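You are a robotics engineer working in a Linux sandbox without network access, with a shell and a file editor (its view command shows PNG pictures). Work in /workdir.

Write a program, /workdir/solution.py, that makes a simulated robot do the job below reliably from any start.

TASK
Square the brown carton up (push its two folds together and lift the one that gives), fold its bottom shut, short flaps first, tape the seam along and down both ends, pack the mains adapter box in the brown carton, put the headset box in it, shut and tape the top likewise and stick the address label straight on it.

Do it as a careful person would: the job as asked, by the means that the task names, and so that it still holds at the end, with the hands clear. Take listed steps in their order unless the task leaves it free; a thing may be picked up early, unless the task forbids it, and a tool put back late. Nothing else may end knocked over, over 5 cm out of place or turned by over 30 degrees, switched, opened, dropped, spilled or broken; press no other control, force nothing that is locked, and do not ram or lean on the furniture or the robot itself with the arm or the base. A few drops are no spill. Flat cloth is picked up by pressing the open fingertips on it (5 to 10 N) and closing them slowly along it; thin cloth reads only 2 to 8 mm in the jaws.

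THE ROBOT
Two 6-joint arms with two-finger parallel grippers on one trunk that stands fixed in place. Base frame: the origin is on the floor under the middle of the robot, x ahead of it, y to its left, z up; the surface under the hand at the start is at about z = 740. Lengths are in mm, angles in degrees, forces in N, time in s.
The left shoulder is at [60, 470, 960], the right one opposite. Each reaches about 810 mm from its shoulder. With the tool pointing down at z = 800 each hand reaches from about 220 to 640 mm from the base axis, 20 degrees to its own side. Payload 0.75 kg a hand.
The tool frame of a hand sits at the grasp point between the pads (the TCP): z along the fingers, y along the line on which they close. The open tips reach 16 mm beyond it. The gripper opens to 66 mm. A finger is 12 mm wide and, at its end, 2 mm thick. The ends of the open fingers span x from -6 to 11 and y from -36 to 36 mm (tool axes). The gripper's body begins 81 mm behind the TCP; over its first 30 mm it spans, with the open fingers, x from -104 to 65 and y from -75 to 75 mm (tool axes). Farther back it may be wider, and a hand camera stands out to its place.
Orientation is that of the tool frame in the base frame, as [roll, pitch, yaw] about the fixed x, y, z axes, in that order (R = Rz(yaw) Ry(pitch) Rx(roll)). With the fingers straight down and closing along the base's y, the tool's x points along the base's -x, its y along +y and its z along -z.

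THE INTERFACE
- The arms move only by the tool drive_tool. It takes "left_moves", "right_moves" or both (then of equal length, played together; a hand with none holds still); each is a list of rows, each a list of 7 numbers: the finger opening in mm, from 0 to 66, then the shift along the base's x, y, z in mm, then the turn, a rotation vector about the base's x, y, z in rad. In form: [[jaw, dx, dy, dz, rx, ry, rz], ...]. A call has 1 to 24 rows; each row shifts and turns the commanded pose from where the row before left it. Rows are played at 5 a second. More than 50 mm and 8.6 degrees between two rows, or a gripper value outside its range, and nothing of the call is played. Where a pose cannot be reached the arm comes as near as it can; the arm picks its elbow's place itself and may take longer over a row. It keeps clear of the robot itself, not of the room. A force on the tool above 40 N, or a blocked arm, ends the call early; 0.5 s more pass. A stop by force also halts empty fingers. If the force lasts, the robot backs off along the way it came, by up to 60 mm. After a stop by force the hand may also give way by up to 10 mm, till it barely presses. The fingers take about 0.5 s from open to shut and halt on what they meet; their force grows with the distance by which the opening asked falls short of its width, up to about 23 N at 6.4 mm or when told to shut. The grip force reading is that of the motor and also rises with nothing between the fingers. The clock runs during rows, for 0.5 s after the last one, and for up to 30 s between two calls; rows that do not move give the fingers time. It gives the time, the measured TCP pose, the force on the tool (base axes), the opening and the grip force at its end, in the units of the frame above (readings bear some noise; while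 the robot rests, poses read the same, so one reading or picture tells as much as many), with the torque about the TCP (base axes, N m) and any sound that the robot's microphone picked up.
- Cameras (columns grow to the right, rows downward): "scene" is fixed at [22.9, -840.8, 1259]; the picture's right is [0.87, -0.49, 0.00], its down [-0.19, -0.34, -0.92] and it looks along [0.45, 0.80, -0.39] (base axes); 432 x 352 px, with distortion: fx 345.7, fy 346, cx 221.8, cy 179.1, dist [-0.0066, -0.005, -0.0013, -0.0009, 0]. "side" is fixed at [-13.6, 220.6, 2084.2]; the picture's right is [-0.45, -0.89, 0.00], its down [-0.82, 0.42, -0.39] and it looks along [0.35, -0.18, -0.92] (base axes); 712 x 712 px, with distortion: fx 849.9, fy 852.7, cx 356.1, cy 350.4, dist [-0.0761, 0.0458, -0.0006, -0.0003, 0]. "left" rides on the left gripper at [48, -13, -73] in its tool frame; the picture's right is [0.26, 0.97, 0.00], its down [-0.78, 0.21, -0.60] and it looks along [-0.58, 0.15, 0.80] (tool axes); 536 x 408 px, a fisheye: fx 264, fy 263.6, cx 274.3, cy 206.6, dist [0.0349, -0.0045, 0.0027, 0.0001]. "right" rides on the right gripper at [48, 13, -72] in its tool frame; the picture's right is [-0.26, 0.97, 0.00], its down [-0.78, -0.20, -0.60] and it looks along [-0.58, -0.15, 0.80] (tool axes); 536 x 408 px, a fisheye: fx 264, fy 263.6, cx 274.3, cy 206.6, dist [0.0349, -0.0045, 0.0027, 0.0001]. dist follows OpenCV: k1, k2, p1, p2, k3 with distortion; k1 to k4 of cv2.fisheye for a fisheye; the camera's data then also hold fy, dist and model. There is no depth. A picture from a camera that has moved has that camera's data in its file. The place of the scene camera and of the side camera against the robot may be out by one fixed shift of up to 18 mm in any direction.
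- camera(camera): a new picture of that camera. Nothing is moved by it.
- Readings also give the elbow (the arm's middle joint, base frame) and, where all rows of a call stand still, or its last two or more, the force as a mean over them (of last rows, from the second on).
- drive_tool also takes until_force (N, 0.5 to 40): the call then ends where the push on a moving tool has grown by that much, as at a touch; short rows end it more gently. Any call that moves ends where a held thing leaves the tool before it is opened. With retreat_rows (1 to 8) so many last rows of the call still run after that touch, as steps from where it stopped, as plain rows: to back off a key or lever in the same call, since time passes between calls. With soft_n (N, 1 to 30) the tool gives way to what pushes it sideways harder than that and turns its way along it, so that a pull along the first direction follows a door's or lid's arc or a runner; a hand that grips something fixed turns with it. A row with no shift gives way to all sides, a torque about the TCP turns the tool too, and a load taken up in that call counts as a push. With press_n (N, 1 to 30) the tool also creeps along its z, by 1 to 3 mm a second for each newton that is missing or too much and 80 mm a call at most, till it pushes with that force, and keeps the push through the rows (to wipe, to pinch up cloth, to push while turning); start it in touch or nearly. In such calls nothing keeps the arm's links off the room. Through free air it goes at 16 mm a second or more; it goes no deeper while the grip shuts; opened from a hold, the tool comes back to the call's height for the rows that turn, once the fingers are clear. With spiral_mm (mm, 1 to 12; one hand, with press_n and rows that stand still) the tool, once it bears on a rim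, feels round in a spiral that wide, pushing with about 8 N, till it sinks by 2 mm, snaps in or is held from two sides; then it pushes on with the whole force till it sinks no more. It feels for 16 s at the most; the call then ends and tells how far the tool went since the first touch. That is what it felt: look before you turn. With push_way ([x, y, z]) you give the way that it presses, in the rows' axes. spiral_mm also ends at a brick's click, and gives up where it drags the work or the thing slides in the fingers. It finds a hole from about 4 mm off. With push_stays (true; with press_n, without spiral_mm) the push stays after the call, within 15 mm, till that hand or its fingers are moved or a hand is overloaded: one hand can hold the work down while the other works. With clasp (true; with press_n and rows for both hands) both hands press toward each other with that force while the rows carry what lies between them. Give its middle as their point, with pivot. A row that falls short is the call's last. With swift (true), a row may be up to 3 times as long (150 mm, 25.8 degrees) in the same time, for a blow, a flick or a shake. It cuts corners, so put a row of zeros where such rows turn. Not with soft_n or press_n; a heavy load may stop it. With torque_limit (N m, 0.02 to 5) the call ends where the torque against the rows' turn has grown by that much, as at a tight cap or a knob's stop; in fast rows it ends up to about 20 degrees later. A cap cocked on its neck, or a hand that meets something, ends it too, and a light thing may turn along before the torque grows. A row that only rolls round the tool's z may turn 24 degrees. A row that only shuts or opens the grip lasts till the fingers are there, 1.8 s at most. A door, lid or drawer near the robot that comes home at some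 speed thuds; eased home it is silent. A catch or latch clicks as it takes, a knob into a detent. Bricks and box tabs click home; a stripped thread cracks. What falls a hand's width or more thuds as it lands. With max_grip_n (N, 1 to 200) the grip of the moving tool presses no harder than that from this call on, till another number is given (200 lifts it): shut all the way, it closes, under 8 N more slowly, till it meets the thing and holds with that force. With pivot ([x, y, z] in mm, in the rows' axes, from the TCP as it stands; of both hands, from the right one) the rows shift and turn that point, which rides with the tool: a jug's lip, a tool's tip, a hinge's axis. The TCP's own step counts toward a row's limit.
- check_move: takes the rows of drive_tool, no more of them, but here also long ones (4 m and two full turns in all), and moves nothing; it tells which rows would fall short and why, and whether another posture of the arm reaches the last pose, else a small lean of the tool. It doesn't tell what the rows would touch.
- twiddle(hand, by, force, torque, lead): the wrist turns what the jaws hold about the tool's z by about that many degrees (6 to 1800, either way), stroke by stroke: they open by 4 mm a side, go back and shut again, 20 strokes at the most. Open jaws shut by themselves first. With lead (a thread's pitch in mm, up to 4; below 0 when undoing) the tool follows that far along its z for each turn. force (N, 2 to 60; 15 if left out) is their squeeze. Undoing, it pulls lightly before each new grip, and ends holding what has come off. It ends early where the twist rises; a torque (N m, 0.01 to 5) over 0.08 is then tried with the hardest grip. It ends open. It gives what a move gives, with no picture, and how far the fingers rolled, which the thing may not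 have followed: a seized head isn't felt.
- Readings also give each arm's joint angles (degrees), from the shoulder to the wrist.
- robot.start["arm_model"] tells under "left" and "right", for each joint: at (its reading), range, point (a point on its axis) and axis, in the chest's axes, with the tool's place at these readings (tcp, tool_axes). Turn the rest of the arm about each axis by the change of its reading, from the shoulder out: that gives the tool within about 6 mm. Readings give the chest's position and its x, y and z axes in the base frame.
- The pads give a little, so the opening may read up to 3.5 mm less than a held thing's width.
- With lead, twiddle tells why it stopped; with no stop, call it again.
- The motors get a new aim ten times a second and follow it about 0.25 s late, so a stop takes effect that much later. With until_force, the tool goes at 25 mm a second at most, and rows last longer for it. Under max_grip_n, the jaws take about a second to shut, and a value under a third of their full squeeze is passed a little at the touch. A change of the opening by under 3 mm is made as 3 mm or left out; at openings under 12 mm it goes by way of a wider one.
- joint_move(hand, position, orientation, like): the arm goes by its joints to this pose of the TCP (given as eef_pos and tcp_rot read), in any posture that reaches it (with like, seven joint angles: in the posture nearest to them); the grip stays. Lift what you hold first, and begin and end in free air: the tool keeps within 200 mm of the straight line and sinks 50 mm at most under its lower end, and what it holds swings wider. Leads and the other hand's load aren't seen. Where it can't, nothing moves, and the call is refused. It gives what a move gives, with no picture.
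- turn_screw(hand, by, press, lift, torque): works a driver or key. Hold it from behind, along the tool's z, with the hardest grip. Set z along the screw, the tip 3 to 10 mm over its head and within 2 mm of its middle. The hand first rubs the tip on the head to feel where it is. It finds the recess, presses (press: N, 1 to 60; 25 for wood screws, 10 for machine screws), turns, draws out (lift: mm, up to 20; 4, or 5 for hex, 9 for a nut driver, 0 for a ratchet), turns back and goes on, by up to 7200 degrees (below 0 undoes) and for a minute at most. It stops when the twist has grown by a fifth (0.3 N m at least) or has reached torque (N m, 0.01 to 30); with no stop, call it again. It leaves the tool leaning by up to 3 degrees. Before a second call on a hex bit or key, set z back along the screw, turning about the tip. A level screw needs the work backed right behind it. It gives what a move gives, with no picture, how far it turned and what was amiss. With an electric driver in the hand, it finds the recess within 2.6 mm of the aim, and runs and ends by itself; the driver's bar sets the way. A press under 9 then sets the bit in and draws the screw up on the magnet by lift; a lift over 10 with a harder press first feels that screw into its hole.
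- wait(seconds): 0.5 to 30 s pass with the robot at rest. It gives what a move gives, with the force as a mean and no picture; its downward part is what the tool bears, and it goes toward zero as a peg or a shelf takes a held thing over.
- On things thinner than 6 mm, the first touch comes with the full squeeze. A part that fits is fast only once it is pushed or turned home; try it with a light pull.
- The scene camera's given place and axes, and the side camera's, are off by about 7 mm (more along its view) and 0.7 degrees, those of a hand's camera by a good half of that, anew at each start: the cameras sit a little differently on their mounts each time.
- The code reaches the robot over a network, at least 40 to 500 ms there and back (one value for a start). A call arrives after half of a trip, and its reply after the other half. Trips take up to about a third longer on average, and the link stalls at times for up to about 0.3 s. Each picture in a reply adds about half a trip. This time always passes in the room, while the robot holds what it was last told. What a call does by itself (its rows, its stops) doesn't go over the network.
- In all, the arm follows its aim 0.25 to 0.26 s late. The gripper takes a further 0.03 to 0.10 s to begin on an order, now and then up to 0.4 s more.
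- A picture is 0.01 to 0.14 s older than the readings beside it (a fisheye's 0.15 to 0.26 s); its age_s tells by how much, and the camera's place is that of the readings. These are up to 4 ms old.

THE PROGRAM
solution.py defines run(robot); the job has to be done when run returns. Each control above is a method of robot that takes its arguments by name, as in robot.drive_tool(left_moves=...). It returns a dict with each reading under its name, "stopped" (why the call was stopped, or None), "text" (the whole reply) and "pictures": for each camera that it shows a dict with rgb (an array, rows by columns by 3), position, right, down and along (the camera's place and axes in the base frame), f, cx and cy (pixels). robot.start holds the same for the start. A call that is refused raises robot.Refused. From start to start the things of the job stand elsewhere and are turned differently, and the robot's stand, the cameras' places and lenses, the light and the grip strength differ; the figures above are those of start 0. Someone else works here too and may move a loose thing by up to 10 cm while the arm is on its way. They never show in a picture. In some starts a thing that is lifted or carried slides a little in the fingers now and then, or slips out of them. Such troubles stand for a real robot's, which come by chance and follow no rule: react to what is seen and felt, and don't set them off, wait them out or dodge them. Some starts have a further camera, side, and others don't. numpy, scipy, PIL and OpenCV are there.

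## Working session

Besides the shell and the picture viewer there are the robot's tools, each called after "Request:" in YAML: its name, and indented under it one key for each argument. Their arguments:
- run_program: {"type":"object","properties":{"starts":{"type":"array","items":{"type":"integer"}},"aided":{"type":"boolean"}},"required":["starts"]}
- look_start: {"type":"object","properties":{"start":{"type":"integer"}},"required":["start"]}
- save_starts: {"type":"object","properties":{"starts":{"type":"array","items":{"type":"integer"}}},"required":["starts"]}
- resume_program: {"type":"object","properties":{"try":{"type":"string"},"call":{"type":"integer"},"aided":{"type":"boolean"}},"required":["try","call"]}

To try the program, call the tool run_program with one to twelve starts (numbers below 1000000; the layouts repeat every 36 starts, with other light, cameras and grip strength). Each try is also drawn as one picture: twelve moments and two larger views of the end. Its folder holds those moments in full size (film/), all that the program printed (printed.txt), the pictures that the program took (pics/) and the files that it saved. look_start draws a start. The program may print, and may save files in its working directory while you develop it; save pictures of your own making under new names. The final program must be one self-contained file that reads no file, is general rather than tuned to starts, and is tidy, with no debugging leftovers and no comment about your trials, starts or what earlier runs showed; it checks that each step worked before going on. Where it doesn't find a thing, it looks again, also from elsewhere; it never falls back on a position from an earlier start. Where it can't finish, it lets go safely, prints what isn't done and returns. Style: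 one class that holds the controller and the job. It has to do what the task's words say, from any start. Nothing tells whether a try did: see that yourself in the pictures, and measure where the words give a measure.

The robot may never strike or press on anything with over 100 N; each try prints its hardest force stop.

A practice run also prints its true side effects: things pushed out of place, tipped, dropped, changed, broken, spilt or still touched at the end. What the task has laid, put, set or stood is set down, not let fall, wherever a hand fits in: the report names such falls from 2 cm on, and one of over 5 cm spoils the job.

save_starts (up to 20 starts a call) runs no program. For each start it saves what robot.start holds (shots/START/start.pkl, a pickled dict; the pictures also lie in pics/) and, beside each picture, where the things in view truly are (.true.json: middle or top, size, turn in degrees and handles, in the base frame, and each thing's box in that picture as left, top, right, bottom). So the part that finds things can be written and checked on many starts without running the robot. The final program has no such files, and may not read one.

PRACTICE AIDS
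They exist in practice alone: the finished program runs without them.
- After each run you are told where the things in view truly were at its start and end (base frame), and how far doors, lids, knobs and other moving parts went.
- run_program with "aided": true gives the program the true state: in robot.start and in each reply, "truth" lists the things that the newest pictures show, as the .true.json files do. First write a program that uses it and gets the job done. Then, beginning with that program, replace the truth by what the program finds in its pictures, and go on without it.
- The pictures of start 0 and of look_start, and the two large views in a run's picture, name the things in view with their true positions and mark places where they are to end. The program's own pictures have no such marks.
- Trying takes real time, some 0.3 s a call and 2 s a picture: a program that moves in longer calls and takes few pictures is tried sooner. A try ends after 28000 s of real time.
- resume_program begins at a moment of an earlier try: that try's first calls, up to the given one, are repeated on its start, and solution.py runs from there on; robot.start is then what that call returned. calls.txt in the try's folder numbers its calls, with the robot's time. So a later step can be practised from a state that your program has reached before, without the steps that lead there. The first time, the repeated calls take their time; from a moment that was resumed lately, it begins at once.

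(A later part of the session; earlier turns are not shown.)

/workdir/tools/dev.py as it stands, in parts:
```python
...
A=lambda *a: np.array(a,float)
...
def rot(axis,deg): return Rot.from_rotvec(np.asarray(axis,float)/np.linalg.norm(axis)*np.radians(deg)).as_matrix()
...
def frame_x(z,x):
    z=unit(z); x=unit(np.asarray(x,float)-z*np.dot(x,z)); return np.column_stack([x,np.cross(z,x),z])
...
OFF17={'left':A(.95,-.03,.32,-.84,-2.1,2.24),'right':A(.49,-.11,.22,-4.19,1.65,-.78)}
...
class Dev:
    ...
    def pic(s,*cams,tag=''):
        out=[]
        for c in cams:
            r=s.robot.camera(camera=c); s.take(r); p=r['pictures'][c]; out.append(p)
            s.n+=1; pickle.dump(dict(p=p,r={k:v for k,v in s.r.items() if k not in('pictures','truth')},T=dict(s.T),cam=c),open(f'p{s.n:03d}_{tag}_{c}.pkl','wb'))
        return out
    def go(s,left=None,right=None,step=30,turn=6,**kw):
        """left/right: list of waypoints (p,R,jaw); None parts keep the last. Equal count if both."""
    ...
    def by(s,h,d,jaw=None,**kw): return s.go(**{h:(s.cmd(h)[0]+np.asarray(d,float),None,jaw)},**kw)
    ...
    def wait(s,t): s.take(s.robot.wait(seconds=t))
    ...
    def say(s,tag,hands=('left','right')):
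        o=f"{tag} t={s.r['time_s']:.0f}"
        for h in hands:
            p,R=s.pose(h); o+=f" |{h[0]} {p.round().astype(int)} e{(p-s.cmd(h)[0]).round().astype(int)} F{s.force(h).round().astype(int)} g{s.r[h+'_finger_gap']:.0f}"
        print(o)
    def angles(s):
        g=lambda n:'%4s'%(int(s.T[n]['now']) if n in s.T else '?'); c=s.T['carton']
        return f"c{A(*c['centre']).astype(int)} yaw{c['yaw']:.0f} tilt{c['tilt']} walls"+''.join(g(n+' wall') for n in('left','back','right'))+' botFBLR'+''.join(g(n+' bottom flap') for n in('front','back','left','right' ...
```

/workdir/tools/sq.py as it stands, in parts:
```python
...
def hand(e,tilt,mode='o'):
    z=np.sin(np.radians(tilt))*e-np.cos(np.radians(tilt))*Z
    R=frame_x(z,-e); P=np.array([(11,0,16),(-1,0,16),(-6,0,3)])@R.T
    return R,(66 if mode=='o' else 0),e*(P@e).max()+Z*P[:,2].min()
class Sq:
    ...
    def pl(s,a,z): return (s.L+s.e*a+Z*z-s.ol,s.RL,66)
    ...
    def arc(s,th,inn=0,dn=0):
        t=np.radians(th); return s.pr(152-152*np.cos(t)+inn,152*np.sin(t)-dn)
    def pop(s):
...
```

Request:
run_program:
  starts: [17]
  aided: true

```text
start 17: the program ran to its end; ended at 116 s after 25 calls; force stops 0; side effects: none; picture: runs/016_start17/film.png
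truly, at the start (base frame, mm): brown carton middle [366.0, 0.0, 742.0], turned -90.0 degrees; mains adapter box middle [370.0, 208.0, 758.0], turned -178.0 degrees; brown carton inside top [321.0, 0.0, 818.0], turned -90.0 degrees; headset box middle [370.0, 327.0, 756.0], turned 116.0 degrees; address label middle [481.0, 255.0, 815.0], turned -90.0 degrees; brown carton front bottom flap middle [277.0, 0.0, 742.0], turned to 0.0 degrees (shut 90.0, open 0.0); brown carton left bottom flap middle [281.0, 35.0, 748.0], turned to 0.0 degrees (shut 90.0, open 0.0); brown carton left wall middle [366.0, 35.0, 748.0], turned to 2.0 degrees (shut 90.0, open 0.0); brown carton back bottom flap middle [277.0, -150.0, 751.0], turned to 0.0 degrees (shut 90.0, open 0.0); brown carton back wall middle [366.0, -150.0, 751.0], turned to 178.0 degrees (shut 90.0, open 0.0); brown carton left top flap middle [451.0, 35.0, 748.0], turned to 0.0 degrees (shut 90.0, open 0.0); brown carton front top flap middle [455.0, 0.0, 742.0], turned to 0.0 degrees (shut 90.0, open 0.0); brown carton back top flap middle [455.0, -150.0, 751.0], turned to 0.0 degrees (shut 90.0, open 0.0); label feeder middle [507.0, 255.0, 777.0], turned -90.0 degrees; blue tape gun middle [400.0, -411.0, 769.0], turned 10.0 degrees
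truly, at the end (base frame, mm): brown carton middle [365.0, 2.0, 742.0], turned -89.0 degrees; mains adapter box middle [370.0, 208.0, 758.0], turned -178.0 degrees; brown carton inside top [320.0, 1.0, 818.0], turned -89.0 degrees; headset box middle [370.0, 327.0, 756.0], turned 116.0 degrees; address label middle [481.0, 255.0, 815.0], turned -90.0 degrees; brown carton left wall middle [364.0, 48.0, 782.0], turned to 29.4 degrees (shut 90.0, open 0.0); brown carton left top flap middle [449.0, 49.0, 782.0], turned to 0.0 degrees (shut 90.0, open 0.0); brown carton left bottom flap middle [279.0, 46.0, 782.0], turned to 0.0 degrees (shut 90.0, open 0.0); brown carton front top flap middle [454.0, 3.0, 742.0], turned to 0.5 degrees (shut 90.0, open 0.0); brown carton front bottom flap middle [276.0, 1.0, 742.0], turned to 0.7 degrees (shut 90.0, open 0.0); blue tape gun middle [400.0, -411.0, 769.0], turned 10.0 degrees; brown carton right wall middle [367.0, -174.0, 779.0], turned to 29.4 degrees (shut 90.0, open 0.0); brown carton back wall middle [367.0, -129.0, 819.0], turned to 150.6 degrees (shut 90.0, open 0.0); brown carton right bottom flap middle [282.0, -175.0, 779.0], turned to -0.0 degrees (shut 90.0, open 0.0); brown carton right top flap middle [452.0, -173.0, 779.0], turned to -0.0 degrees (shut 90.0, open 0.0); label feeder middle [507.0, 255.0, 777.0], turned -90.0 degrees
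truly, parts that move: brown carton front bottom flap turns from 90 (shut) to 0 (open) degrees: 0 at the start, 0 to 0.7 on the way, 0.7 at the end; brown carton left bottom flap turns from 90 (shut) to 0 (open) degrees: 0 at the start, 0 to 0 on the way, 0 at the end; brown carton left wall turns from 90 (shut) to 0 (open) degrees: 2 at the start, 2 to 73.1 on the way, 29.4 at the end; brown carton back bottom flap turns from 90 (shut) to 0 (open) degrees: 0 at the start, 0 to 0 on the way, 0 at the end; brown carton back wall turns from 90 (shut) to 0 (open) degrees: 178 at the start, 106.9 to 178 on the way, 150.6 at the end; brown carton left top flap turns from 90 (shut) to 0 (open) degrees: 0 at the start, 0 to 0 on the way, 0 at the end; brown carton front top flap turns from 90 (shut) to 0 (open) degrees: 0 at the start, 0 to 0.5 on the way, 0.5 at the end; brown carton back top flap turns from 90 (shut) to 0 (open) degrees: 0 at the start, 0 to 0 on the way, 0 at the end
c[369  -1 744] yaw-89 tilt1 walls  72 107   ?
70 t=16 |l [371 119 759] e[5 9 1] F[2 5 6] g66 |r [ 369 -172  901] e[  3 -11   5] F[ -7 -10   4] g66
c[370  -1 744] yaw-89 tilt1 walls  73 106   ?
70 t=78 |l [371 119 758] e[5 9 1] F[0 4 4] g66 |r [ 371 -171  901] e[  5 -11   6] F[-1 -8  5] g66
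68 c[369  -1 743] yaw-89 tilt1 walls  71 108   ? [ 6.5  4.3 -2.2]
66 c[367   1 744] yaw-89 tilt1 walls  66 113   ? [ 7.7  4.3 -1.5]
62 c[367   1 744] yaw-89 tilt1 walls  61 118   ? [ 6.4  3.6 -2. ]
58 c[366   1 744] yaw-89 tilt1 walls  57 122   ? [ 7.6  3.9 -1.6]
54 c[365   1 744] yaw-89 tilt1 walls  53 126   ? [ 6.8  3.4 -1.8]
50 c[365   1 744] yaw-89 tilt1 walls  49 130   ? [ 6.   3.7 -1.7]
46 c[365   2 742] yaw-89 tilt0 walls  45 134   ? [ 5.   3.5 -1.1]
42 c[365   2 742] yaw-89 tilt0 walls  33 146   ? [ 6.   2.5 -0.5]
38 c[365   2 742] yaw-89 tilt0 walls  29 150   ? [1.6 2.2 1.7]
34 c[365   2 742] yaw-89 tilt0 walls  29 150   ? [1.4 1.6 3.5]
30 c[365   2 742] yaw-89 tilt0 walls  29 150   ? [0.7 1.5 3.2]
c[365   2 742] yaw-89 tilt0 walls  29 150   ? botFBLR   0   0   0   0 top   0   0   0   ?
c[365   2 742] yaw-89 tilt0 walls  29 150   ? botFBLR   0   0   0   0 top   0   0   0   ?
```

```bash
cd /workdir
cat > solution.py <<'E'
import sys; sys.path.insert(0,'/workdir/tools')
from sq import *
def run(robot):
    d=Dev(robot,OFF17)
    q=Sq(d,25,20)
    def setl(t):
        q.RL=frame_x(np.sin(np.radians(t))*q.e-np.cos(np.radians(t))*Z,-X); P=np.array([(5,2,16),(5,-2,16)])@q.RL.T; q.ol=q.e*(P@q.e).max()+Z*P[:,2].min()
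    q.pl=lambda a,z:(q.L+q.e*a+Z*z-q.ol,q.RL,0)
    setl(25); q.pop(); print(d.angles()[:45]); d.say('60')
    setl(37); d.go(left=q.pl(12,q.zl+4),right=q.arc(70,10,4),step=8); print(d.angles()[:45]); d.say('70')
    d.go(left=q.pl(10,q.zl+6),right=q.arc(80,8,10),step=8); print(d.angles()[:45]); d.say('80')
    d.go(left=q.pl(6,q.zl+6),right=q.arc(87,4,20),step=8); print(d.angles()[:45]); d.say('87')
    d.pic('right','scene',tag='a')
    d.go(left=q.pl(-15,20),right=q.arc(92,4,20),step=5); print(d.angles()[:45]); d.say('free')
    d.go(left=[q.pl(-60,120),q.pl(-180,150)]); print(d.angles()[:45]); d.say('free')
    for th in (100,110,120,130):
        d.go(right=q.arc(th,2,20),step=8); print(th,d.angles()[:45]); d.say('',['right'])
    d.pic('right','scene',tag='b')
    for th,dn in ((120,10),(110,0),(100,-5),(90,-10),(80,-15)):
        d.go(right=q.arc(th,0,dn),step=6);print(d.angles()[:45])
    d.by('right',A(0,-60,50));print(d.angles()); d.wait(10); print(d.angles()); d.pic('scene',tag='c')
E
```

```text
(no output)
```

Request:
run_program:
  starts: [17]
  aided: true

```text
start 17: the program ran to its end; ended at 56 s after 29 calls; force stops 0; side effects: none; picture: runs/017_start17/film.png
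truly, at the start (base frame, mm): brown carton middle [366.0, 0.0, 742.0], turned -90.0 degrees; mains adapter box middle [370.0, 208.0, 758.0], turned -178.0 degrees; brown carton inside top [321.0, 0.0, 818.0], turned -90.0 degrees; headset box middle [370.0, 327.0, 756.0], turned 116.0 degrees; address label middle [481.0, 255.0, 815.0], turned -90.0 degrees; brown carton front bottom flap middle [277.0, 0.0, 742.0], turned to 0.0 degrees (shut 90.0, open 0.0); brown carton left bottom flap middle [281.0, 35.0, 748.0], turned to 0.0 degrees (shut 90.0, open 0.0); brown carton left wall middle [366.0, 35.0, 748.0], turned to 2.0 degrees (shut 90.0, open 0.0); brown carton back bottom flap middle [277.0, -150.0, 751.0], turned to 0.0 degrees (shut 90.0, open 0.0); brown carton back wall middle [366.0, -150.0, 751.0], turned to 178.0 degrees (shut 90.0, open 0.0); brown carton left top flap middle [451.0, 35.0, 748.0], turned to 0.0 degrees (shut 90.0, open 0.0); brown carton front top flap middle [455.0, 0.0, 742.0], turned to 0.0 degrees (shut 90.0, open 0.0); brown carton back top flap middle [455.0, -150.0, 751.0], turned to 0.0 degrees (shut 90.0, open 0.0); label feeder middle [507.0, 255.0, 777.0], turned -90.0 degrees; blue tape gun middle [400.0, -411.0, 769.0], turned 10.0 degrees
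truly, at the end (base frame, mm): brown carton middle [361.0, 125.0, 790.0], turned -81.0 degrees; mains adapter box middle [366.0, 225.0, 758.0], turned -178.0 degrees; brown carton inside top [322.0, 85.0, 859.0], turned -81.0 degrees; headset box middle [370.0, 327.0, 756.0], turned 116.0 degrees; address label middle [481.0, 255.0, 815.0], turned -90.0 degrees; brown carton left wall middle [357.0, 149.0, 851.0], turned to 33.4 degrees (shut 90.0, open 0.0); brown carton left top flap middle [441.0, 161.0, 851.0], turned to 0.1 degrees (shut 90.0, open 0.0); brown carton left bottom flap middle [273.0, 136.0, 851.0], turned to 0.0 degrees (shut 90.0, open 0.0); label feeder middle [507.0, 255.0, 777.0], turned -90.0 degrees; brown carton front top flap middle [449.0, 138.0, 791.0], turned to 1.2 degrees (shut 90.0, open 0.0); brown carton back wall middle [383.0, -24.0, 813.0], turned to 146.6 degrees (shut 90.0, open 0.0); brown carton back bottom flap middle [295.0, -37.0, 813.0], turned to 0.0 degrees (shut 90.0, open 0.0); brown carton front bottom flap middle [273.0, 111.0, 791.0], turned to 1.1 degrees (shut 90.0, open 0.0); brown carton back top flap middle [471.0, -11.0, 813.0], turned to 0.1 degrees (shut 90.0, open 0.0); brown carton right wall middle [387.0, -48.0, 751.0], turned to 33.4 degrees (shut 90.0, open 0.0); brown carton right bottom flap middle [303.0, -60.0, 752.0], turned to 1.0 degrees (shut 90.0, open 0.0)
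truly, parts that move: brown carton front bottom flap turns from 90 (shut) to 0 (open) degrees: 0 at the start, 0 to 1.1 on the way, 1.1 at the end; brown carton left bottom flap turns from 90 (shut) to 0 (open) degrees: 0 at the start, 0 to 0 on the way, 0 at the end; brown carton left wall turns from 90 (shut) to 0 (open) degrees: 2 at the start, 2 to 91 on the way, 33.4 at the end; brown carton back bottom flap turns from 90 (shut) to 0 (open) degrees: 0 at the start, 0 to 0 on the way, 0 at the end; brown carton back wall turns from 90 (shut) to 0 (open) degrees: 178 at the start, 89 to 178 on the way, 146.6 at the end; brown carton left top flap turns from 90 (shut) to 0 (open) degrees: 0 at the start, 0 to 0.1 on the way, 0.1 at the end; brown carton front top flap turns from 90 (shut) to 0 (open) degrees: 0 at the start, 0 to 1.2 on the way, 1.2 at the end; brown carton back top flap turns from 90 (shut) to 0 (open) degrees: 0 at the start, 0 to 0.1 on the way, 0.1 at the end
c[368  -2 743] yaw-91 tilt0 walls  66 113   ?
60 t=16 |l [371 117 755] e[5 9 2] F[3 2 6] g0 |r [ 369 -188  895] e[  3 -10   4] F[-4 -7  1] g66
c[366  -5 747] yaw-91 tilt3 walls  78 101   ?
70 t=17 |l [369 115 761] e[3 4 6] F[-1  4 16] g0 |r [ 369 -167  903] e[ 3 -8  6] F[-6 -8  2] g66
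c[366  -6 748] yaw-91 tilt3 walls  89  90   ?
80 t=19 |l [369 115 762] e[3 2 4] F[ 0 -1  8] g0 |r [ 370 -141  907] e[ 4 -6  9] F[-4 -6  1] g66
c[368  -4 747] yaw-91 tilt3 walls  91  89   ?
87 t=20 |l [369 119 762] e[3 2 4] F[ 1 -1  7] g0 |r [ 374 -135  896] e[  8 -14   6] F[ -5 -10   4] g66
c[362  22 749] yaw-91 tilt4 walls  89  90  89
free t=23 |l [362 143 766] e[-4  5 -8] F[ 4 -3 -8] g0 |r [ 368 -116  893] e[ 2 -8  2] F[-6 -7  0] g66
c[361 125 789] yaw-82 tilt25 walls  33 146  3
free t=26 |l [367 302 904] e[ 1 -1  0] F[ 5 -2 -2] g0 |r [ 365 -112  893] e[-1 -5  3] F[-6 -6  0] g66
100 c[361 125 790] yaw-81 tilt26 walls  33 146  3
 t=27 |r [365 -92 891] e[-1 -4  2] F[-6 -6  0] g66
110 c[361 125 790] yaw-81 tilt26 walls  33 146  3
 t=29 |r [366 -68 884] e[ 0 -5  3] F[-6 -7  0] g66
120 c[361 125 790] yaw-81 tilt26 walls  33 146  3
 t=31 |r [365 -44 871] e[-1 -5  1] F[-6 -8  0] g66
130 c[361 125 790] yaw-81 tilt26 walls  33 146  3
 t=32 |r [365 -21 857] e[-1 -4  2] F[-7 -8  1] g66
c[361 125 790] yaw-81 tilt26 walls  33 146  3
c[361 125 790] yaw-81 tilt26 walls  33 146  3
c[361 125 790] yaw-81 tilt26 walls  33 146  3
c[361 125 790] yaw-81 tilt26 walls  33 146  3
c[361 125 790] yaw-81 tilt26 walls  33 146  3
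c[361 125 790] yaw-81 tilt26 walls  33 146  33 botFBLR   1   0   0   1 top   1   0   0   0
c[361 125 790] yaw-81 tilt26 walls  33 146  33 botFBLR   1   0   0   1 top   1   0   0   0
```

```bash
cd /workdir
cat >> tools/sq.py <<'E'
    def setl(q,t):
        q.RL=frame_x(np.sin(np.radians(t))*q.e-np.cos(np.radians(t))*Z,-q.n); P=np.array([(5,2,16),(5,-2,16)])@q.RL.T; q.ol=q.e*(P@q.e).max()+Z*P[:,2].min()
        q.pl=lambda a,z:(q.L+q.e*a+Z*z-q.ol,q.RL,0)
    def edge(q,th,tilt,inn=0,dn=0):
        t=np.radians(th); R=hand(-q.e,tilt)[0]; F=q.c+q.e*(107+146*np.cos(t)+3)+Z*(3.5+146*np.sin(t)+3)
        return (F-q.e*inn-Z*dn-R@A(-12,0,-12),R,66)
def pointing(az,down,up='h'):
    z=rot(Z,az)@rot(Y,down)@X
    return frame_x(z,-Z if up=='h' else Z)
E
cat > solution.py <<'E'
import sys; sys.path.insert(0,'/workdir/tools')
from sq import *
def run(robot):
    d=Dev(robot,OFF17)
    q=Sq(d,25,20); q.setl(25); q.pop(); a=lambda t:(print(t,d.angles()),d.say(''))
    d.go(left=[q.pl(2,q.zl)]*3,right=[q.arc(55,0),q.arc(40,-4),q.arc(25,-30,-20)],step=8); d.pic('scene'); a('set')
    th=d.T['left wall']['now']
    d.go(right=[q.edge(th,10,-25,-10),q.edge(th,10,-12,5),q.edge(th,10,6,0)],step=10)
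    d.go(left=[q.pl(10,q.zl)]*3,right=[q.edge(40,15,10),q.edge(55,22,10),q.edge(65,28,10)],step=10); a('65')
    q.setl(36); d.go(left=q.pl(10,q.zl+2),right=q.edge(78,36,8,4),step=8); a('78')
    d.go(left=q.pl(6,q.zl+2),right=q.edge(88,40,6,12),step=8); a('88')
    d.go(left=q.pl(-15,10),right=q.edge(90,40,6,14),step=5); a('free')
    d.go(left=q.pl(-60,100)); d.pic('scene','right'); a('free')
    c=A(*d.T['carton']['centre']); H=A(c[0]-50,c[1]+107,830)
    tip=lambda f,az,r=50:(H+r*A(-np.cos(np.radians(f)),-np.sin(np.radians(f)),0)-16*pointing(az,25)[:,2]+5*Z,pointing(az,25),0)
    d.go(left=[(H+A(-50,80,50),pointing(-70,25),0),tip(-25,-70)])
    for f,az in ((30,-60),(60,-50),(90,-42),(110,-38)):
        d.go(left=tip(f,az),step=8); a(f)
    d.pic('scene','left')
    d.go(left=tip(90,-42),step=8); a(90)
    d.go(left=[tip(60,-50),tip(20,-60),(H+A(-70,80,50),pointing(-70,25),0)],step=8); a('off')
    d.pic('scene')
E
```

```text
(no output)
```

Request:
run_program:
  starts: [17]
  aided: true

```text
start 17: the program crashed; ended at 35 s after 18 calls; force stops 0; side effects: mo carton right is still touched; picture: runs/018_start17/film.png
truly, at the start (base frame, mm): brown carton middle [366.0, 0.0, 742.0], turned -90.0 degrees; mains adapter box middle [370.0, 208.0, 758.0], turned -178.0 degrees; brown carton inside top [321.0, 0.0, 818.0], turned -90.0 degrees; headset box middle [370.0, 327.0, 756.0], turned 116.0 degrees; address label middle [481.0, 255.0, 815.0], turned -90.0 degrees; brown carton front bottom flap middle [277.0, 0.0, 742.0], turned to 0.0 degrees (shut 90.0, open 0.0); brown carton left bottom flap middle [281.0, 35.0, 748.0], turned to 0.0 degrees (shut 90.0, open 0.0); brown carton left wall middle [366.0, 35.0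, 748.0], turned to 2.0 degrees (shut 90.0, open 0.0); brown carton back bottom flap middle [277.0, -150.0, 751.0], turned to 0.0 degrees (shut 90.0, open 0.0); brown carton back wall middle [366.0, -150.0, 751.0], turned to 178.0 degrees (shut 90.0, open 0.0); brown carton left top flap middle [451.0, 35.0, 748.0], turned to 0.0 degrees (shut 90.0, open 0.0); brown carton front top flap middle [455.0, 0.0, 742.0], turned to 0.0 degrees (shut 90.0, open 0.0); brown carton back top flap middle [455.0, -150.0, 751.0], turned to 0.0 degrees (shut 90.0, open 0.0); label feeder middle [507.0, 255.0, 777.0], turned -90.0 degrees; blue tape gun middle [400.0, -411.0, 769.0], turned 10.0 degrees
truly, at the end (base frame, mm): brown carton middle [368.0, 28.0, 787.0], turned -89.0 degrees; mains adapter box middle [366.0, 231.0, 758.0], turned -178.0 degrees; brown carton inside top [323.0, 58.0, 857.0], turned -89.0 degrees; headset box middle [370.0, 327.0, 756.0], turned 116.0 degrees; address label middle [481.0, 255.0, 815.0], turned -90.0 degrees; brown carton right wall middle [371.0, -104.0, 902.0], turned to 41.6 degrees (shut 90.0, open 0.0); brown carton right bottom flap middle [286.0, -106.0, 901.0], turned to 0.0 degrees (shut 90.0, open 0.0); brown carton left wall middle [367.0, 100.0, 813.0], turned to 41.6 degrees (shut 90.0, open 0.0); brown carton back wall middle [369.0, -32.0, 927.0], turned to 138.5 degrees (shut 90.0, open 0.0); brown carton right top flap middle [456.0, -102.0, 901.0], turned to 0.0 degrees (shut 90.0, open 0.0); brown carton left bottom flap middle [282.0, 98.0, 813.0], turned to 0.0 degrees (shut 90.0, open 0.0); brown carton back bottom flap middle [280.0, -34.0, 927.0], turned to 0.0 degrees (shut 90.0, open 0.0); brown carton left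 top flap middle [452.0, 102.0, 813.0], turned to 0.0 degrees (shut 90.0, open 0.0); brown carton back top flap middle [458.0, -30.0, 927.0], turned to 0.0 degrees (shut 90.0, open 0.0); brown carton front bottom flap middle [279.0, 26.0, 787.0], turned to 0.5 degrees (shut 90.0, open 0.0); brown carton front top flap middle [457.0, 30.0, 787.0], turned to 0.3 degrees (shut 90.0, open 0.0)
truly, parts that move: brown carton front bottom flap turns from 90 (shut) to 0 (open) degrees: 0 at the start, 0 to 0.5 on the way, 0.5 at the end; brown carton left bottom flap turns from 90 (shut) to 0 (open) degrees: 0 at the start, 0 to 0 on the way, 0 at the end; brown carton left wall turns from 90 (shut) to 0 (open) degrees: 2 at the start, 2 to 69.1 on the way, 41.6 at the end; brown carton back bottom flap turns from 90 (shut) to 0 (open) degrees: 0 at the start, 0 to 0 on the way, 0 at the end; brown carton back wall turns from 90 (shut) to 0 (open) degrees: 178 at the start, 110.9 to 178 on the way, 138.5 at the end; brown carton left top flap turns from 90 (shut) to 0 (open) degrees: 0 at the start, 0 to 0 on the way, 0 at the end; brown carton front top flap turns from 90 (shut) to 0 (open) degrees: 0 at the start, 0 to 0.3 on the way, 0.3 at the end; brown carton back top flap turns from 90 (shut) to 0 (open) degrees: 0 at the start, 0 to 0 on the way, 0 at the end
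set c[366   0 742] yaw-91 tilt0 walls  21 158   ? botFBLR   0   0   0   0 top   0   0   0   ?
 t=20 |l [369 119 755] e[3 0 2] F[ 6 -6  1] g0 |r [ 364 -284  846] e[-2  1  3] F[ 6  3 -4] g66
65 c[367   2 743] yaw-90 tilt0 walls  69 110   ? botFBLR   0   0   0   0 top   0   0   0   ?
 t=27 |l [368 121 755] e[ 2 11  2] F[-4  9  8] g0 |r [ 366 -175  867] e[ 0 -9  4] F[-5 -6  2] g66
78 c[366  -3 779] yaw-89 tilt16 walls  59 121   ? botFBLR   0   0   0   0 top   0   0   0   ?
 t=28 |l [366 114 759] e[0 1 5] F[-2  3 14] g0 |r [ 367 -143  872] e[ 1 -8  3] F[-4 -6  3] g66
88 c[369   4 796] yaw-88 tilt25 walls  45 134   ? botFBLR   0   0   0   0 top   0   0   0   ?
 t=30 |l [367 115 760] e[ 1 -2  7] F[ 3 -4  8] g0 |r [ 370 -120  867] e[  4 -10   4] F[-3 -8  4] g66
free c[368  27 787] yaw-89 tilt24 walls  41 138   ? botFBLR   0   0   0   0 top   0   0   0   ?
 t=32 |l [362 139 760] e[-4  1 -4] F[ 5 -4 -5] g0 |r [ 364 -111  865] e[-2 -6  3] F[-6 -5  1] g66
free c[368  28 787] yaw-89 tilt24 walls  41 138  41 botFBLR   0   0   0   0 top   0   0   0   0
 t=34 |l [365 183 850] e[-1  0 -4] F[ 6 -4 -4] g0 |r [ 365 -111  865] e[-1 -5  4] F[-5 -5  1] g66
Traceback (most recent call last):
  File "solution.py", line 16, in run
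    d.go(left=[(H+A(-50,80,50),pointing(-70,25),0),tip(-25,-70)])
    ~~~~^^^^^^^^^^^^^^^^^^^^^^^^^^^^^^^^^^^^^^^^^^^^^^^^^^^^^^^^^
  File "/workdir/tools/dev.py", line 100, in go
    if q is None or margin(q-s.off[h])<0 or np.abs(q-Q[h][-1]).max()>60: raise RuntimeError(f'{h} unreachable wp{i} t{t:.2f} {b[0]} q={q} from {Q[h][-1]}')
                                                                         ^^^^^^^^^^^^^^^^^^^^^^^^^^^^^^^^^^^^^^^^^^^^^^^^^^^^^^^^^^^^^^^^^^^^^^^^^^^^^^^^^^
RuntimeError: left unreachable wp1 t1.00 [267.7 169.8 841.8] q=[  41.8   19.2  153.1  149.7   58.3 -175.7] from [  36.4   12.6  156.4  142.8   56.  -172.7]
```

```bash
cd /workdir
python3 - <<'E'
s=open('/workdir/solution.py').read()
s=s.replace("q.edge(40,15,10),q.edge(55,22,10),q.edge(65,28,10)","q.edge(40,5,10),q.edge(55,0,10),q.edge(65,-6,10)")
s=s.replace("q.edge(78,36,8,4)","q.edge(78,-14,8,4)").replace("q.edge(88,40,6,12)","q.edge(88,-20,6,12)").replace("q.edge(90,40,6,14)","q.edge(90,-20,6,14)")
s=s.replace("d.go(left=[(H+A(-50,80,50),pointing(-70,25),0),tip(-25,-70)])","d.by('left',A(0,40,100)); d.jm('left',H+A(-50,100,120),pointing(-70,25),like=A(30,10,150,-30,-50,0)); d.go(left=tip(-25,-70))")
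open('/workdir/solution.py','w').write(s)
E
```

```text
(no output)
```

Request:
run_program:
  starts: [17]
  aided: true

```text
start 17: the program ran to its end; ended at 57 s after 30 calls; force stops 0; side effects: mo carton back is still touched; picture: runs/019_start17/film.png
truly, at the start (base frame, mm): brown carton middle [366.0, 0.0, 742.0], turned -90.0 degrees; mains adapter box middle [370.0, 208.0, 758.0], turned -178.0 degrees; brown carton inside top [321.0, 0.0, 818.0], turned -90.0 degrees; headset box middle [370.0, 327.0, 756.0], turned 116.0 degrees; address label middle [481.0, 255.0, 815.0], turned -90.0 degrees; brown carton front bottom flap middle [277.0, 0.0, 742.0], turned to 0.0 degrees (shut 90.0, open 0.0); brown carton left bottom flap middle [281.0, 35.0, 748.0], turned to 0.0 degrees (shut 90.0, open 0.0); brown carton left wall middle [366.0, 35.0, 748.0], turned to 2.0 degrees (shut 90.0, open 0.0); brown carton back bottom flap middle [277.0, -150.0, 751.0], turned to 0.0 degrees (shut 90.0, open 0.0); brown carton back wall middle [366.0, -150.0, 751.0], turned to 178.0 degrees (shut 90.0, open 0.0); brown carton left top flap middle [451.0, 35.0, 748.0], turned to 0.0 degrees (shut 90.0, open 0.0); brown carton front top flap middle [455.0, 0.0, 742.0], turned to 0.0 degrees (shut 90.0, open 0.0); brown carton back top flap middle [455.0, -150.0, 751.0], turned to 0.0 degrees (shut 90.0, open 0.0); label feeder middle [507.0, 255.0, 777.0], turned -90.0 degrees; blue tape gun middle [400.0, -411.0, 769.0], turned 10.0 degrees
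truly, at the end (base frame, mm): brown carton middle [405.0, 71.0, 743.0], turned -104.0 degrees; mains adapter box middle [371.0, 227.0, 758.0], turned 178.0 degrees; brown carton inside top [364.0, 81.0, 821.0], turned -104.0 degrees; headset box middle [370.0, 327.0, 756.0], turned 116.0 degrees; address label middle [481.0, 255.0, 815.0], turned -90.0 degrees; brown carton right wall middle [374.0, -61.0, 816.0], turned to 71.3 degrees (shut 90.0, open 0.0); brown carton right top flap middle [457.0, -81.0, 813.0], turned to -0.0 degrees (shut 90.0, open 0.0); brown carton right bottom flap middle [292.0, -41.0, 818.0], turned to -0.0 degrees (shut 90.0, open 0.0); brown carton left bottom flap middle [345.0, 165.0, 815.0], turned to 18.5 degrees (shut 90.0, open 0.0); brown carton back wall middle [398.0, 24.0, 889.0], turned to 108.7 degrees (shut 90.0, open 0.0); brown carton back top flap middle [484.0, 2.0, 886.0], turned to 0.0 degrees (shut 90.0, open 0.0); brown carton back bottom flap middle [311.0, 45.0, 891.0], turned to 0.0 degrees (shut 90.0, open 0.0); brown carton front bottom flap middle [319.0, 93.0, 743.0], turned to -3.8 degrees (shut 90.0, open 0.0); brown carton left wall middle [428.0, 156.0, 817.0], turned to 71.3 degrees (shut 90.0, open 0.0); brown carton front top flap middle [491.0, 50.0, 742.0], turned to 1.6 degrees (shut 90.0, open 0.0); brown carton left top flap middle [510.0, 136.0, 814.0], turned to 0.0 degrees (shut 90.0, open 0.0)
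truly, parts that move: brown carton front bottom flap turns from 90 (shut) to 0 (open) degrees: 0 at the start, -3.8 to 0.6 on the way, -3.8 at the end; brown carton left bottom flap turns from 90 (shut) to 0 (open) degrees: 0 at the start, 0 to 39.7 on the way, 18.5 at the end; brown carton left wall turns from 90 (shut) to 0 (open) degrees: 2 at the start, 2 to 90.2 on the way, 71.3 at the end; brown carton back bottom flap turns from 90 (shut) to 0 (open) degrees: 0 at the start, 0 to 0 on the way, 0 at the end; brown carton back wall turns from 90 (shut) to 0 (open) degrees: 178 at the start, 89.8 to 178 on the way, 108.7 at the end; brown carton left top flap turns from 90 (shut) to 0 (open) degrees: 0 at the start, 0 to 0 on the way, 0 at the end; brown carton front top flap turns from 90 (shut) to 0 (open) degrees: 0 at the start, 0 to 1.6 on the way, 1.6 at the end; brown carton back top flap turns from 90 (shut) to 0 (open) degrees: 0 at the start, 0 to 0 on the way, 0 at the end
set c[366   0 742] yaw-91 tilt0 walls  21 158   ? botFBLR   0   0   0   0 top   0   0   0   ?
 t=20 |l [369 119 755] e[3 0 2] F[ 6 -6  1] g0 |r [ 364 -284  846] e[-2  0  3] F[ 6  3 -4] g66
65 c[368   2 742] yaw-89 tilt0 walls  66 113   ? botFBLR   0   0   0   0 top   0   0   0   ?
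 t=27 |l [368 120 755] e[ 2 10  2] F[-4  7  6] g0 |r [ 369 -186  877] e[  3 -11   9] F[ -6 -11   7] g66
78 c[369   0 745] yaw-90 tilt2 walls  81  98   ? botFBLR   0   0   0   0 top   0   0   0   ?
 t=28 |l [371 121 758] e[5 8 5] F[-2  7 15] g0 |r [ 369 -155  889] e[ 3 -8 12] F[ -5 -10  11] g66
88 c[370   0 746] yaw-90 tilt2 walls  89  90   ? botFBLR   0   0   0   0 top   0   0   0   ?
 t=30 |l [372 123 760] e[6 6 6] F[ 0  5 11] g0 |r [ 372 -138  891] e[  6 -14  18] F[-11 -18  17] g66
free c[369  11 742] yaw-90 tilt0 walls  90  89   ? botFBLR   0   0   0   0 top   0   0   0   ?
 t=32 |l [365 142 759] e[-1  4 -5] F[ 5 -4 -3] g0 |r [ 370 -127  882] e[ 4 -7 11] F[ -5 -10   8] g66
free c[369  26 742] yaw-90 tilt0 walls  86  93  86 botFBLR   0   0   0   0 top   0   0   0   0
 t=33 |l [365 183 850] e[-1  0 -4] F[ 5 -4 -3] g0 |r [ 369 -125  879] e[ 3 -5  8] F[-2 -8  5] g66
30 c[369  27 742] yaw-90 tilt0 walls  86  93  86 botFBLR   0   0  20   0 top   0   0   0   0
 t=44 |l [267 130 832] e[-1 10 -9] F[-2  9  5] g0 |r [ 369 -125  879] e[ 3 -5  7] F[-2 -6  5] g66
60 c[377  23 742] yaw-91 tilt0 walls  86  94  86 botFBLR   0   0  39   0 top   0   0   0   0
 t=45 |l [281 109 832] e[ -4   8 -10] F[-5  9  5] g0 |r [ 374 -128  879] e[ 8 -9  8] F[ 0 -5  4] g66
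90 c[401  68 744] yaw-103 tilt1 walls  72 107  72 botFBLR  -3   0  18   0 top   0   0   0   0
 t=47 |l [308  98 837] e[-1  6 -5] F[-1  5  2] g0 |r [ 367 -122  877] e[ 1 -3  6] F[-2 -5  2] g66
110 c[405  71 743] yaw-104 tilt2 walls  71 108  71 botFBLR  -3   0  18   0 top   1   0   0   0
 t=48 |l [319  97 836] e[-6  2 -6] F[-2  3  4] g0 |r [ 367 -122  877] e[ 1 -3  6] F[-1 -4  1] g66
90 c[405  71 743] yaw-104 tilt2 walls  71 108  71 botFBLR  -3   0  18   0 top   1   0   0   0
 t=51 |l [309  97 831] e[  1   4 -10] F[ 2 -4 -3] g0 |r [ 367 -122  877] e[ 1 -3  5] F[-2 -4  3] g66
off c[405  71 743] yaw-104 tilt2 walls  71 108  71 botFBLR  -3   0  18   0 top   1   0   0   0
 t=56 |l [248 212 875] e[-1 -1 -5] F[ 1 -3 -7] g0 |r [ 367 -122  877] e[ 1 -3  5] F[-3 -4  2] g66
```

```bash
cd /workdir; python3 - <<'E'
s=open('/workdir/solution.py').read()
s=s.replace("q.edge(88,-20,6,12)","q.edge(88,-25,6,14)").replace("q.edge(90,-20,6,14)","q.edge(92,-28,2,28)")
s=s.replace("r=50:","r=66:").replace("H=A(c[0]-50,c[1]+107,830)","H=A(c[0]-50,c[1]+107,835)")
s=s.replace("((30,-60),(60,-50),(90,-42),(110,-38))","((30,-60),(60,-50),(80,-45),(100,-40),(115,-36))")
open('/workdir/solution.py','w').write(s)
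E
```

```text
(no output)
```

Request:
run_program:
  starts: [17]
  aided: true

```text
start 17: the program ran to its end; ended at 59 s after 31 calls; force stops 0; side effects: mo carton right bottom is still touched; picture: runs/020_start17/film.png
truly, at the start (base frame, mm): brown carton middle [366.0, 0.0, 742.0], turned -90.0 degrees; mains adapter box middle [370.0, 208.0, 758.0], turned -178.0 degrees; brown carton inside top [321.0, 0.0, 818.0], turned -90.0 degrees; headset box middle [370.0, 327.0, 756.0], turned 116.0 degrees; address label middle [481.0, 255.0, 815.0], turned -90.0 degrees; brown carton front bottom flap middle [277.0, 0.0, 742.0], turned to 0.0 degrees (shut 90.0, open 0.0); brown carton left bottom flap middle [281.0, 35.0, 748.0], turned to 0.0 degrees (shut 90.0, open 0.0); brown carton left wall middle [366.0, 35.0, 748.0], turned to 2.0 degrees (shut 90.0, open 0.0); brown carton back bottom flap middle [277.0, -150.0, 751.0], turned to 0.0 degrees (shut 90.0, open 0.0); brown carton back wall middle [366.0, -150.0, 751.0], turned to 178.0 degrees (shut 90.0, open 0.0); brown carton left top flap middle [451.0, 35.0, 748.0], turned to 0.0 degrees (shut 90.0, open 0.0); brown carton front top flap middle [455.0, 0.0, 742.0], turned to 0.0 degrees (shut 90.0, open 0.0); brown carton back top flap middle [455.0, -150.0, 751.0], turned to 0.0 degrees (shut 90.0, open 0.0); label feeder middle [507.0, 255.0, 777.0], turned -90.0 degrees; blue tape gun middle [400.0, -411.0, 769.0], turned 10.0 degrees
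truly, at the end (base frame, mm): brown carton middle [376.0, -62.0, 742.0], turned -74.0 degrees; mains adapter box middle [368.0, 225.0, 758.0], turned -178.0 degrees; brown carton inside top [333.0, -74.0, 818.0], turned -74.0 degrees; headset box middle [370.0, 327.0, 756.0], turned 116.0 degrees; address label middle [481.0, 255.0, 815.0], turned -90.0 degrees; brown carton right wall middle [394.0, -128.0, 806.0], turned to 125.1 degrees (shut 90.0, open 0.0); brown carton right bottom flap middle [312.0, -150.0, 805.0], turned to 1.5 degrees (shut 90.0, open 0.0); brown carton right top flap middle [476.0, -105.0, 806.0], turned to -0.0 degrees (shut 90.0, open 0.0); brown carton back wall middle [353.0, 21.0, 868.0], turned to 54.9 degrees (shut 90.0, open 0.0); brown carton left bottom flap middle [253.0, 63.0, 804.0], turned to 1.4 degrees (shut 90.0, open 0.0); brown carton front bottom flap middle [290.0, -86.0, 742.0], turned to 0.6 degrees (shut 90.0, open 0.0); brown carton back bottom flap middle [267.0, -3.0, 869.0], turned to -1.2 degrees (shut 90.0, open 0.0); brown carton left wall middle [334.0, 87.0, 804.0], turned to 125.1 degrees (shut 90.0, open 0.0); brown carton front top flap middle [462.0, -38.0, 742.0], turned to 0.4 degrees (shut 90.0, open 0.0); brown carton back top flap middle [438.0, 45.0, 868.0], turned to 0.0 degrees (shut 90.0, open 0.0); brown carton left top flap middle [416.0, 109.0, 804.0], turned to -0.0 degrees (shut 90.0, open 0.0)
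truly, parts that move: brown carton front bottom flap turns from 90 (shut) to 0 (open) degrees: 0 at the start, 0 to 0.7 on the way, 0.6 at the end; brown carton left bottom flap turns from 90 (shut) to 0 (open) degrees: 0 at the start, 0 to 10.2 on the way, 1.4 at the end; brown carton left wall turns from 90 (shut) to 0 (open) degrees: 2 at the start, 2 to 135 on the way, 125.1 at the end; brown carton back bottom flap turns from 90 (shut) to 0 (open) degrees: 0 at the start, -5.9 to 0 on the way, -1.2 at the end; brown carton back wall turns from 90 (shut) to 0 (open) degrees: 178 at the start, 45 to 178 on the way, 54.9 at the end; brown carton left top flap turns from 90 (shut) to 0 (open) degrees: 0 at the start, 0 to 0 on the way, -0 at the end; brown carton front top flap turns from 90 (shut) to 0 (open) degrees: 0 at the start, 0 to 0.4 on the way, 0.4 at the end; brown carton back top flap turns from 90 (shut) to 0 (open) degrees: 0 at the start, 0 to 0 on the way, 0 at the end
t0 walls  21 159   ? botFBLR   0   0   0   0 top   0   0   0   ?
 t=20 |l [369 119 755] e[3 0 2] F[ 6 -6  1] g0 |r [ 364 -283  847] e[-2  1  4] F[ 6  3 -4] g66
65 c[368   2 742] yaw-90 tilt0 walls  66 113   ? botFBLR   0   0   0   0 top   0   0   0   ?
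 t=27 |l [369 121 755] e[ 3 10  2] F[-3  8  6] g0 |r [ 370 -187  877] e[  4 -12   9] F[ -5 -11   8] g66
78 c[369   0 745] yaw-90 tilt2 walls  81  98   ? botFBLR   0   0   0   0 top   0   0   0   ?
 t=28 |l [371 121 758] e[5 8 5] F[-2  7 17] g0 |r [ 370 -155  889] e[ 4 -8 13] F[ -6 -10  11] g66
88 c[370   0 746] yaw-90 tilt2 walls  89  90   ? botFBLR   0   0   0   0 top   0   0   0   ?
 t=30 |l [372 123 760] e[6 6 6] F[ 2  5 11] g0 |r [ 371 -137  894] e[  5 -12  21] F[-11 -18  20] g66
free c[369  -1 743] yaw-90 tilt0 walls  99  81   ? botFBLR   0   0   0   0 top   0   0   0   ?
 t=32 |l [368 147 757] e[ 2  9 -7] F[ 6  1 -5] g0 |r [ 371 -125  878] e[ 5 -5 19] F[ -5 -10  15] g66
free c[368   4 742] yaw-90 tilt0 walls 101  78 101 botFBLR   0   0   0   0 top   0   0   0   0
 t=33 |l [365 183 850] e[-1  0 -4] F[ 6 -4 -4] g0 |r [ 369 -122  868] e[ 3 -3  9] F[-1 -3  4] g66
30 c[369 -33 753] yaw-77 tilt6 walls 121  58 121 botFBLR   0  -2   7   0 top   0   0   0   0
 t=44 |l [252  99 839] e[-1  9 -8] F[-2  8  2] g0 |r [ 371 -124  867] e[ 5 -5  7] F[ 0 -4  4] g66
60 c[376 -54 767] yaw-75 tilt13 walls 134  45 134 botFBLR   0   0   3   0 top   0   0   0   0
 t=46 |l [276  73 838] e[ 0  8 -9] F[-2  7  2] g0 |r [ 371 -124  866] e[ 5 -5  7] F[ 0 -4  3] g66
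80 c[384 -63 766] yaw-77 tilt13 walls 135  45 135 botFBLR   0  -2   6   0 top   0   0   0   0
 t=47 |l [292  66 834] e[ -4  10 -13] F[-6 12  2] g0 |r [ 376 -130  867] e[ 10 -11   7] F[ 3 -5  4] g66
100 c[395 -74 766] yaw-82 tilt12 walls 135  45 135 botFBLR   0  -5   9   0 top   0   0   0   0
 t=48 |l [313  68 830] e[ -5  13 -16] F[-7 15  1] g0 |r [ 381 -135  867] e[ 15 -15   8] F[ 5 -7  5] g66
115 c[399 -80 765] yaw-85 tilt12 walls 135  45 135 botFBLR   0  -5  10   0 top   0   0   0   0
 t=50 |l [326  70 830] e[ -8  10 -17] F[-7 13  1] g0 |r [ 383 -136  867] e[ 17 -17   8] F[ 4 -7  7] g65
90 c[391 -77 763] yaw-82 tilt11 walls 135  45 135 botFBLR   0  -5  10   0 top   0   0   0   0
 t=53 |l [311  66 826] e[  4  11 -21] F[ 1 -1 -9] g0 |r [ 379 -132  867] e[ 13 -13   8] F[ 2 -5  5] g66
off c[376 -62 742] yaw-74 tilt0 walls 125  55 125 botFBLR   0  -1   1   1 top   0   0   0   0
 t=58 |l [246 190 880] e[-2 -1 -5] F[ 2 -4 -6] g0 |r [ 368 -122  865] e[ 2 -3  6] F[-1 -3  2] g66
```

```bash
cd /workdir
cat >> tools/sq.py <<'E'
def C(d,n): return A(*d.T[n]['centre'])
def stage1(d):
    q=Sq(d,25,20); q.setl(25); q.pop()
    q.setl(34); d.go(left=q.pl(11,q.zl+1),right=q.arc(76,10,4),step=8); print(d.angles())
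    d.go(left=[q.pl(8,q.zl+1),q.pl(3,q.zl+1),q.pl(0,q.zl+1),q.pl(-8,10)],right=[q.arc(65,4),q.arc(50,0),q.arc(40,-4),q.arc(28,-30,-20)],step=8)
    d.go(left=q.pl(-60,200),right=q.arc(40,-40,-110),step=40); return q
def standup(d,q,to=A(400,-110,0)):
    d.pic('side'); print(d.angles())
    e,n=q.e,q.n; hinge=C(d,'back bottom flap')+37*n-45*e
    Rp=lambda a:frame_x(np.sin(np.radians(a))*n-np.cos(np.radians(a))*Z,-e)
    z=Rp(45)[:,2]; p=hinge-75*n
    d.go(right=[(p-70*z+40*Z,Rp(45),66),(p-30*z,Rp(45),66),(p+8*z,Rp(45),66)],step=25,turn=8); d.say('in',['right'])
    arc=lambda a:hinge+64*(-np.cos(np.radians(a))*n+np.sin(np.radians(a))*Z)
    d.go(right=[(arc(5),None,40),(arc(15),None,25),(arc(30),None,12),(arc(45),None,0),(arc(45),None,0)],step=8); d.say('pinch',['right']); print(d.angles())
    d.go(right=[(hinge-50*n+140*Z,Rp(35)),(A(to[0]-30,to[1],995),Rp(0)),(A(to[0],to[1],1000),Rp(-15))],step=20,turn=5); d.pic('side','scene'); print(d.angles())
    d.go(right=(A(to[0],to[1],975),Rp(-15)),step=8); d.say('down',['right']); print(d.angles())
    d.go(right=[(None,None,20),(None,None,40),(None,None,66)]); d.by('right',A(10,0,60)); d.by('right',A(-40,-120,30)); d.pic('side','scene'); print(d.angles())
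E
cat > solution.py <<'E'
import sys; sys.path.insert(0,'/workdir/tools')
from sq import *
def run(robot):
    d=Dev(robot,OFF17)
    q=stage1(d); standup(d,q)
    for k,v in d.T.items(): print(k,v['centre'])
E
```

```text
(no output)
```

Request:
run_program:
  starts: [17]
  aided: true

```text
start 17: the program crashed; ended at 25 s after 12 calls; force stops 0; side effects: none; picture: runs/021_start17/film.png
truly, at the start (base frame, mm): brown carton middle [366.0, 0.0, 742.0], turned -90.0 degrees; mains adapter box middle [370.0, 208.0, 758.0], turned -178.0 degrees; brown carton inside top [321.0, 0.0, 818.0], turned -90.0 degrees; headset box middle [370.0, 327.0, 756.0], turned 116.0 degrees; address label middle [481.0, 255.0, 815.0], turned -90.0 degrees; brown carton front bottom flap middle [277.0, 0.0, 742.0], turned to 0.0 degrees (shut 90.0, open 0.0); brown carton left bottom flap middle [281.0, 35.0, 748.0], turned to 0.0 degrees (shut 90.0, open 0.0); brown carton left wall middle [366.0, 35.0, 748.0], turned to 2.0 degrees (shut 90.0, open 0.0); brown carton back bottom flap middle [277.0, -150.0, 751.0], turned to 0.0 degrees (shut 90.0, open 0.0); brown carton back wall middle [366.0, -150.0, 751.0], turned to 178.0 degrees (shut 90.0, open 0.0); brown carton left top flap middle [451.0, 35.0, 748.0], turned to 0.0 degrees (shut 90.0, open 0.0); brown carton front top flap middle [455.0, 0.0, 742.0], turned to 0.0 degrees (shut 90.0, open 0.0); brown carton back top flap middle [455.0, -150.0, 751.0], turned to 0.0 degrees (shut 90.0, open 0.0); label feeder middle [507.0, 255.0, 777.0], turned -90.0 degrees; blue tape gun middle [400.0, -411.0, 769.0], turned 10.0 degrees
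truly, at the end (base frame, mm): brown carton middle [364.0, 0.0, 742.0], turned -90.0 degrees; mains adapter box middle [365.0, 217.0, 758.0], turned -178.0 degrees; brown carton inside top [319.0, 0.0, 818.0], turned -90.0 degrees; headset box middle [370.0, 327.0, 756.0], turned 116.0 degrees; address label middle [481.0, 255.0, 815.0], turned -90.0 degrees; brown carton back wall middle [363.0, -132.0, 817.0], turned to 151.8 degrees (shut 90.0, open 0.0); brown carton right wall middle [363.0, -177.0, 778.0], turned to 28.2 degrees (shut 90.0, open 0.0); brown carton back top flap middle [452.0, -132.0, 817.0], turned to 0.0 degrees (shut 90.0, open 0.0); brown carton left wall middle [364.0, 45.0, 781.0], turned to 28.2 degrees (shut 90.0, open 0.0); brown carton back bottom flap middle [275.0, -131.0, 817.0], turned to 0.0 degrees (shut 90.0, open 0.0); brown carton right top flap middle [448.0, -177.0, 777.0], turned to -0.0 degrees (shut 90.0, open 0.0); brown carton right bottom flap middle [278.0, -176.0, 777.0], turned to -0.0 degrees (shut 90.0, open 0.0); brown carton left bottom flap middle [279.0, 45.0, 781.0], turned to 0.0 degrees (shut 90.0, open 0.0); brown carton left top flap middle [449.0, 45.0, 781.0], turned to 0.0 degrees (shut 90.0, open 0.0); label feeder middle [507.0, 255.0, 777.0], turned -90.0 degrees; blue tape gun middle [400.0, -411.0, 769.0], turned 10.0 degrees
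truly, parts that move: brown carton front bottom flap turns from 90 (shut) to 0 (open) degrees: 0 at the start, 0 to 1.2 on the way, 1.2 at the end; brown carton left bottom flap turns from 90 (shut) to 0 (open) degrees: 0 at the start, 0 to 0 on the way, 0 at the end; brown carton left wall turns from 90 (shut) to 0 (open) degrees: 2 at the start, 2 to 82.2 on the way, 28.2 at the end; brown carton back bottom flap turns from 90 (shut) to 0 (open) degrees: 0 at the start, 0 to 0 on the way, 0 at the end; brown carton back wall turns from 90 (shut) to 0 (open) degrees: 178 at the start, 97.8 to 178 on the way, 151.8 at the end; brown carton left top flap turns from 90 (shut) to 0 (open) degrees: 0 at the start, 0 to 0 on the way, 0 at the end; brown carton front top flap turns from 90 (shut) to 0 (open) degrees: 0 at the start, 0 to 0 on the way, 0 at the end; brown carton back top flap turns from 90 (shut) to 0 (open) degrees: 0 at the start, 0 to 0 on the way, 0 at the end
c[368  -3 744] yaw-90 tilt1 walls  82  97   ? botFBLR   1   0   0   ? top   0   0   0   ?
c[364   0 742] yaw-90 tilt0 walls  28 151   ? botFBLR   1   0   0   ? top   0   0   0   0
Traceback (most recent call last):
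  File "solution.py", line 5, in run
    q=stage1(d); standup(d,q)
                 ~~~~~~~^^^^^
  File "/workdir/tools/sq.py", line 45, in standup
    d.go(right=[(p-70*z+40*Z,Rp(45),66),(p-30*z,Rp(45),66),(p+8*z,Rp(45),66)],step=25,turn=8); d.say('in',['right'])
    ~~~~^^^^^^^^^^^^^^^^^^^^^^^^^^^^^^^^^^^^^^^^^^^^^^^^^^^^^^^^^^^^^^^^^^^^^^^^^^^^^^^^^^^^^
  File "/workdir/tools/dev.py", line 100, in go
    if q is None or margin(q-s.off[h])<0 or np.abs(q-Q[h][-1]).max()>60: raise RuntimeError(f'{h} unreachable wp{i} t{t:.2f} {b[0]} q={q} from {Q[h][-1]}')
                                                                         ^^^^^^^^^^^^^^^^^^^^^^^^^^^^^^^^^^^^^^^^^^^^^^^^^^^^^^^^^^^^^^^^^^^^^^^^^^^^^^^^^^
RuntimeError: right unreachable wp0 t0.73 [187.5 -86.  906.5] q=[ 81.2  -1.2 134.6 -72.6  40.3 176.3] from [ 77.6  -4.3 137.4 -75.3  34.7 168.7]
```

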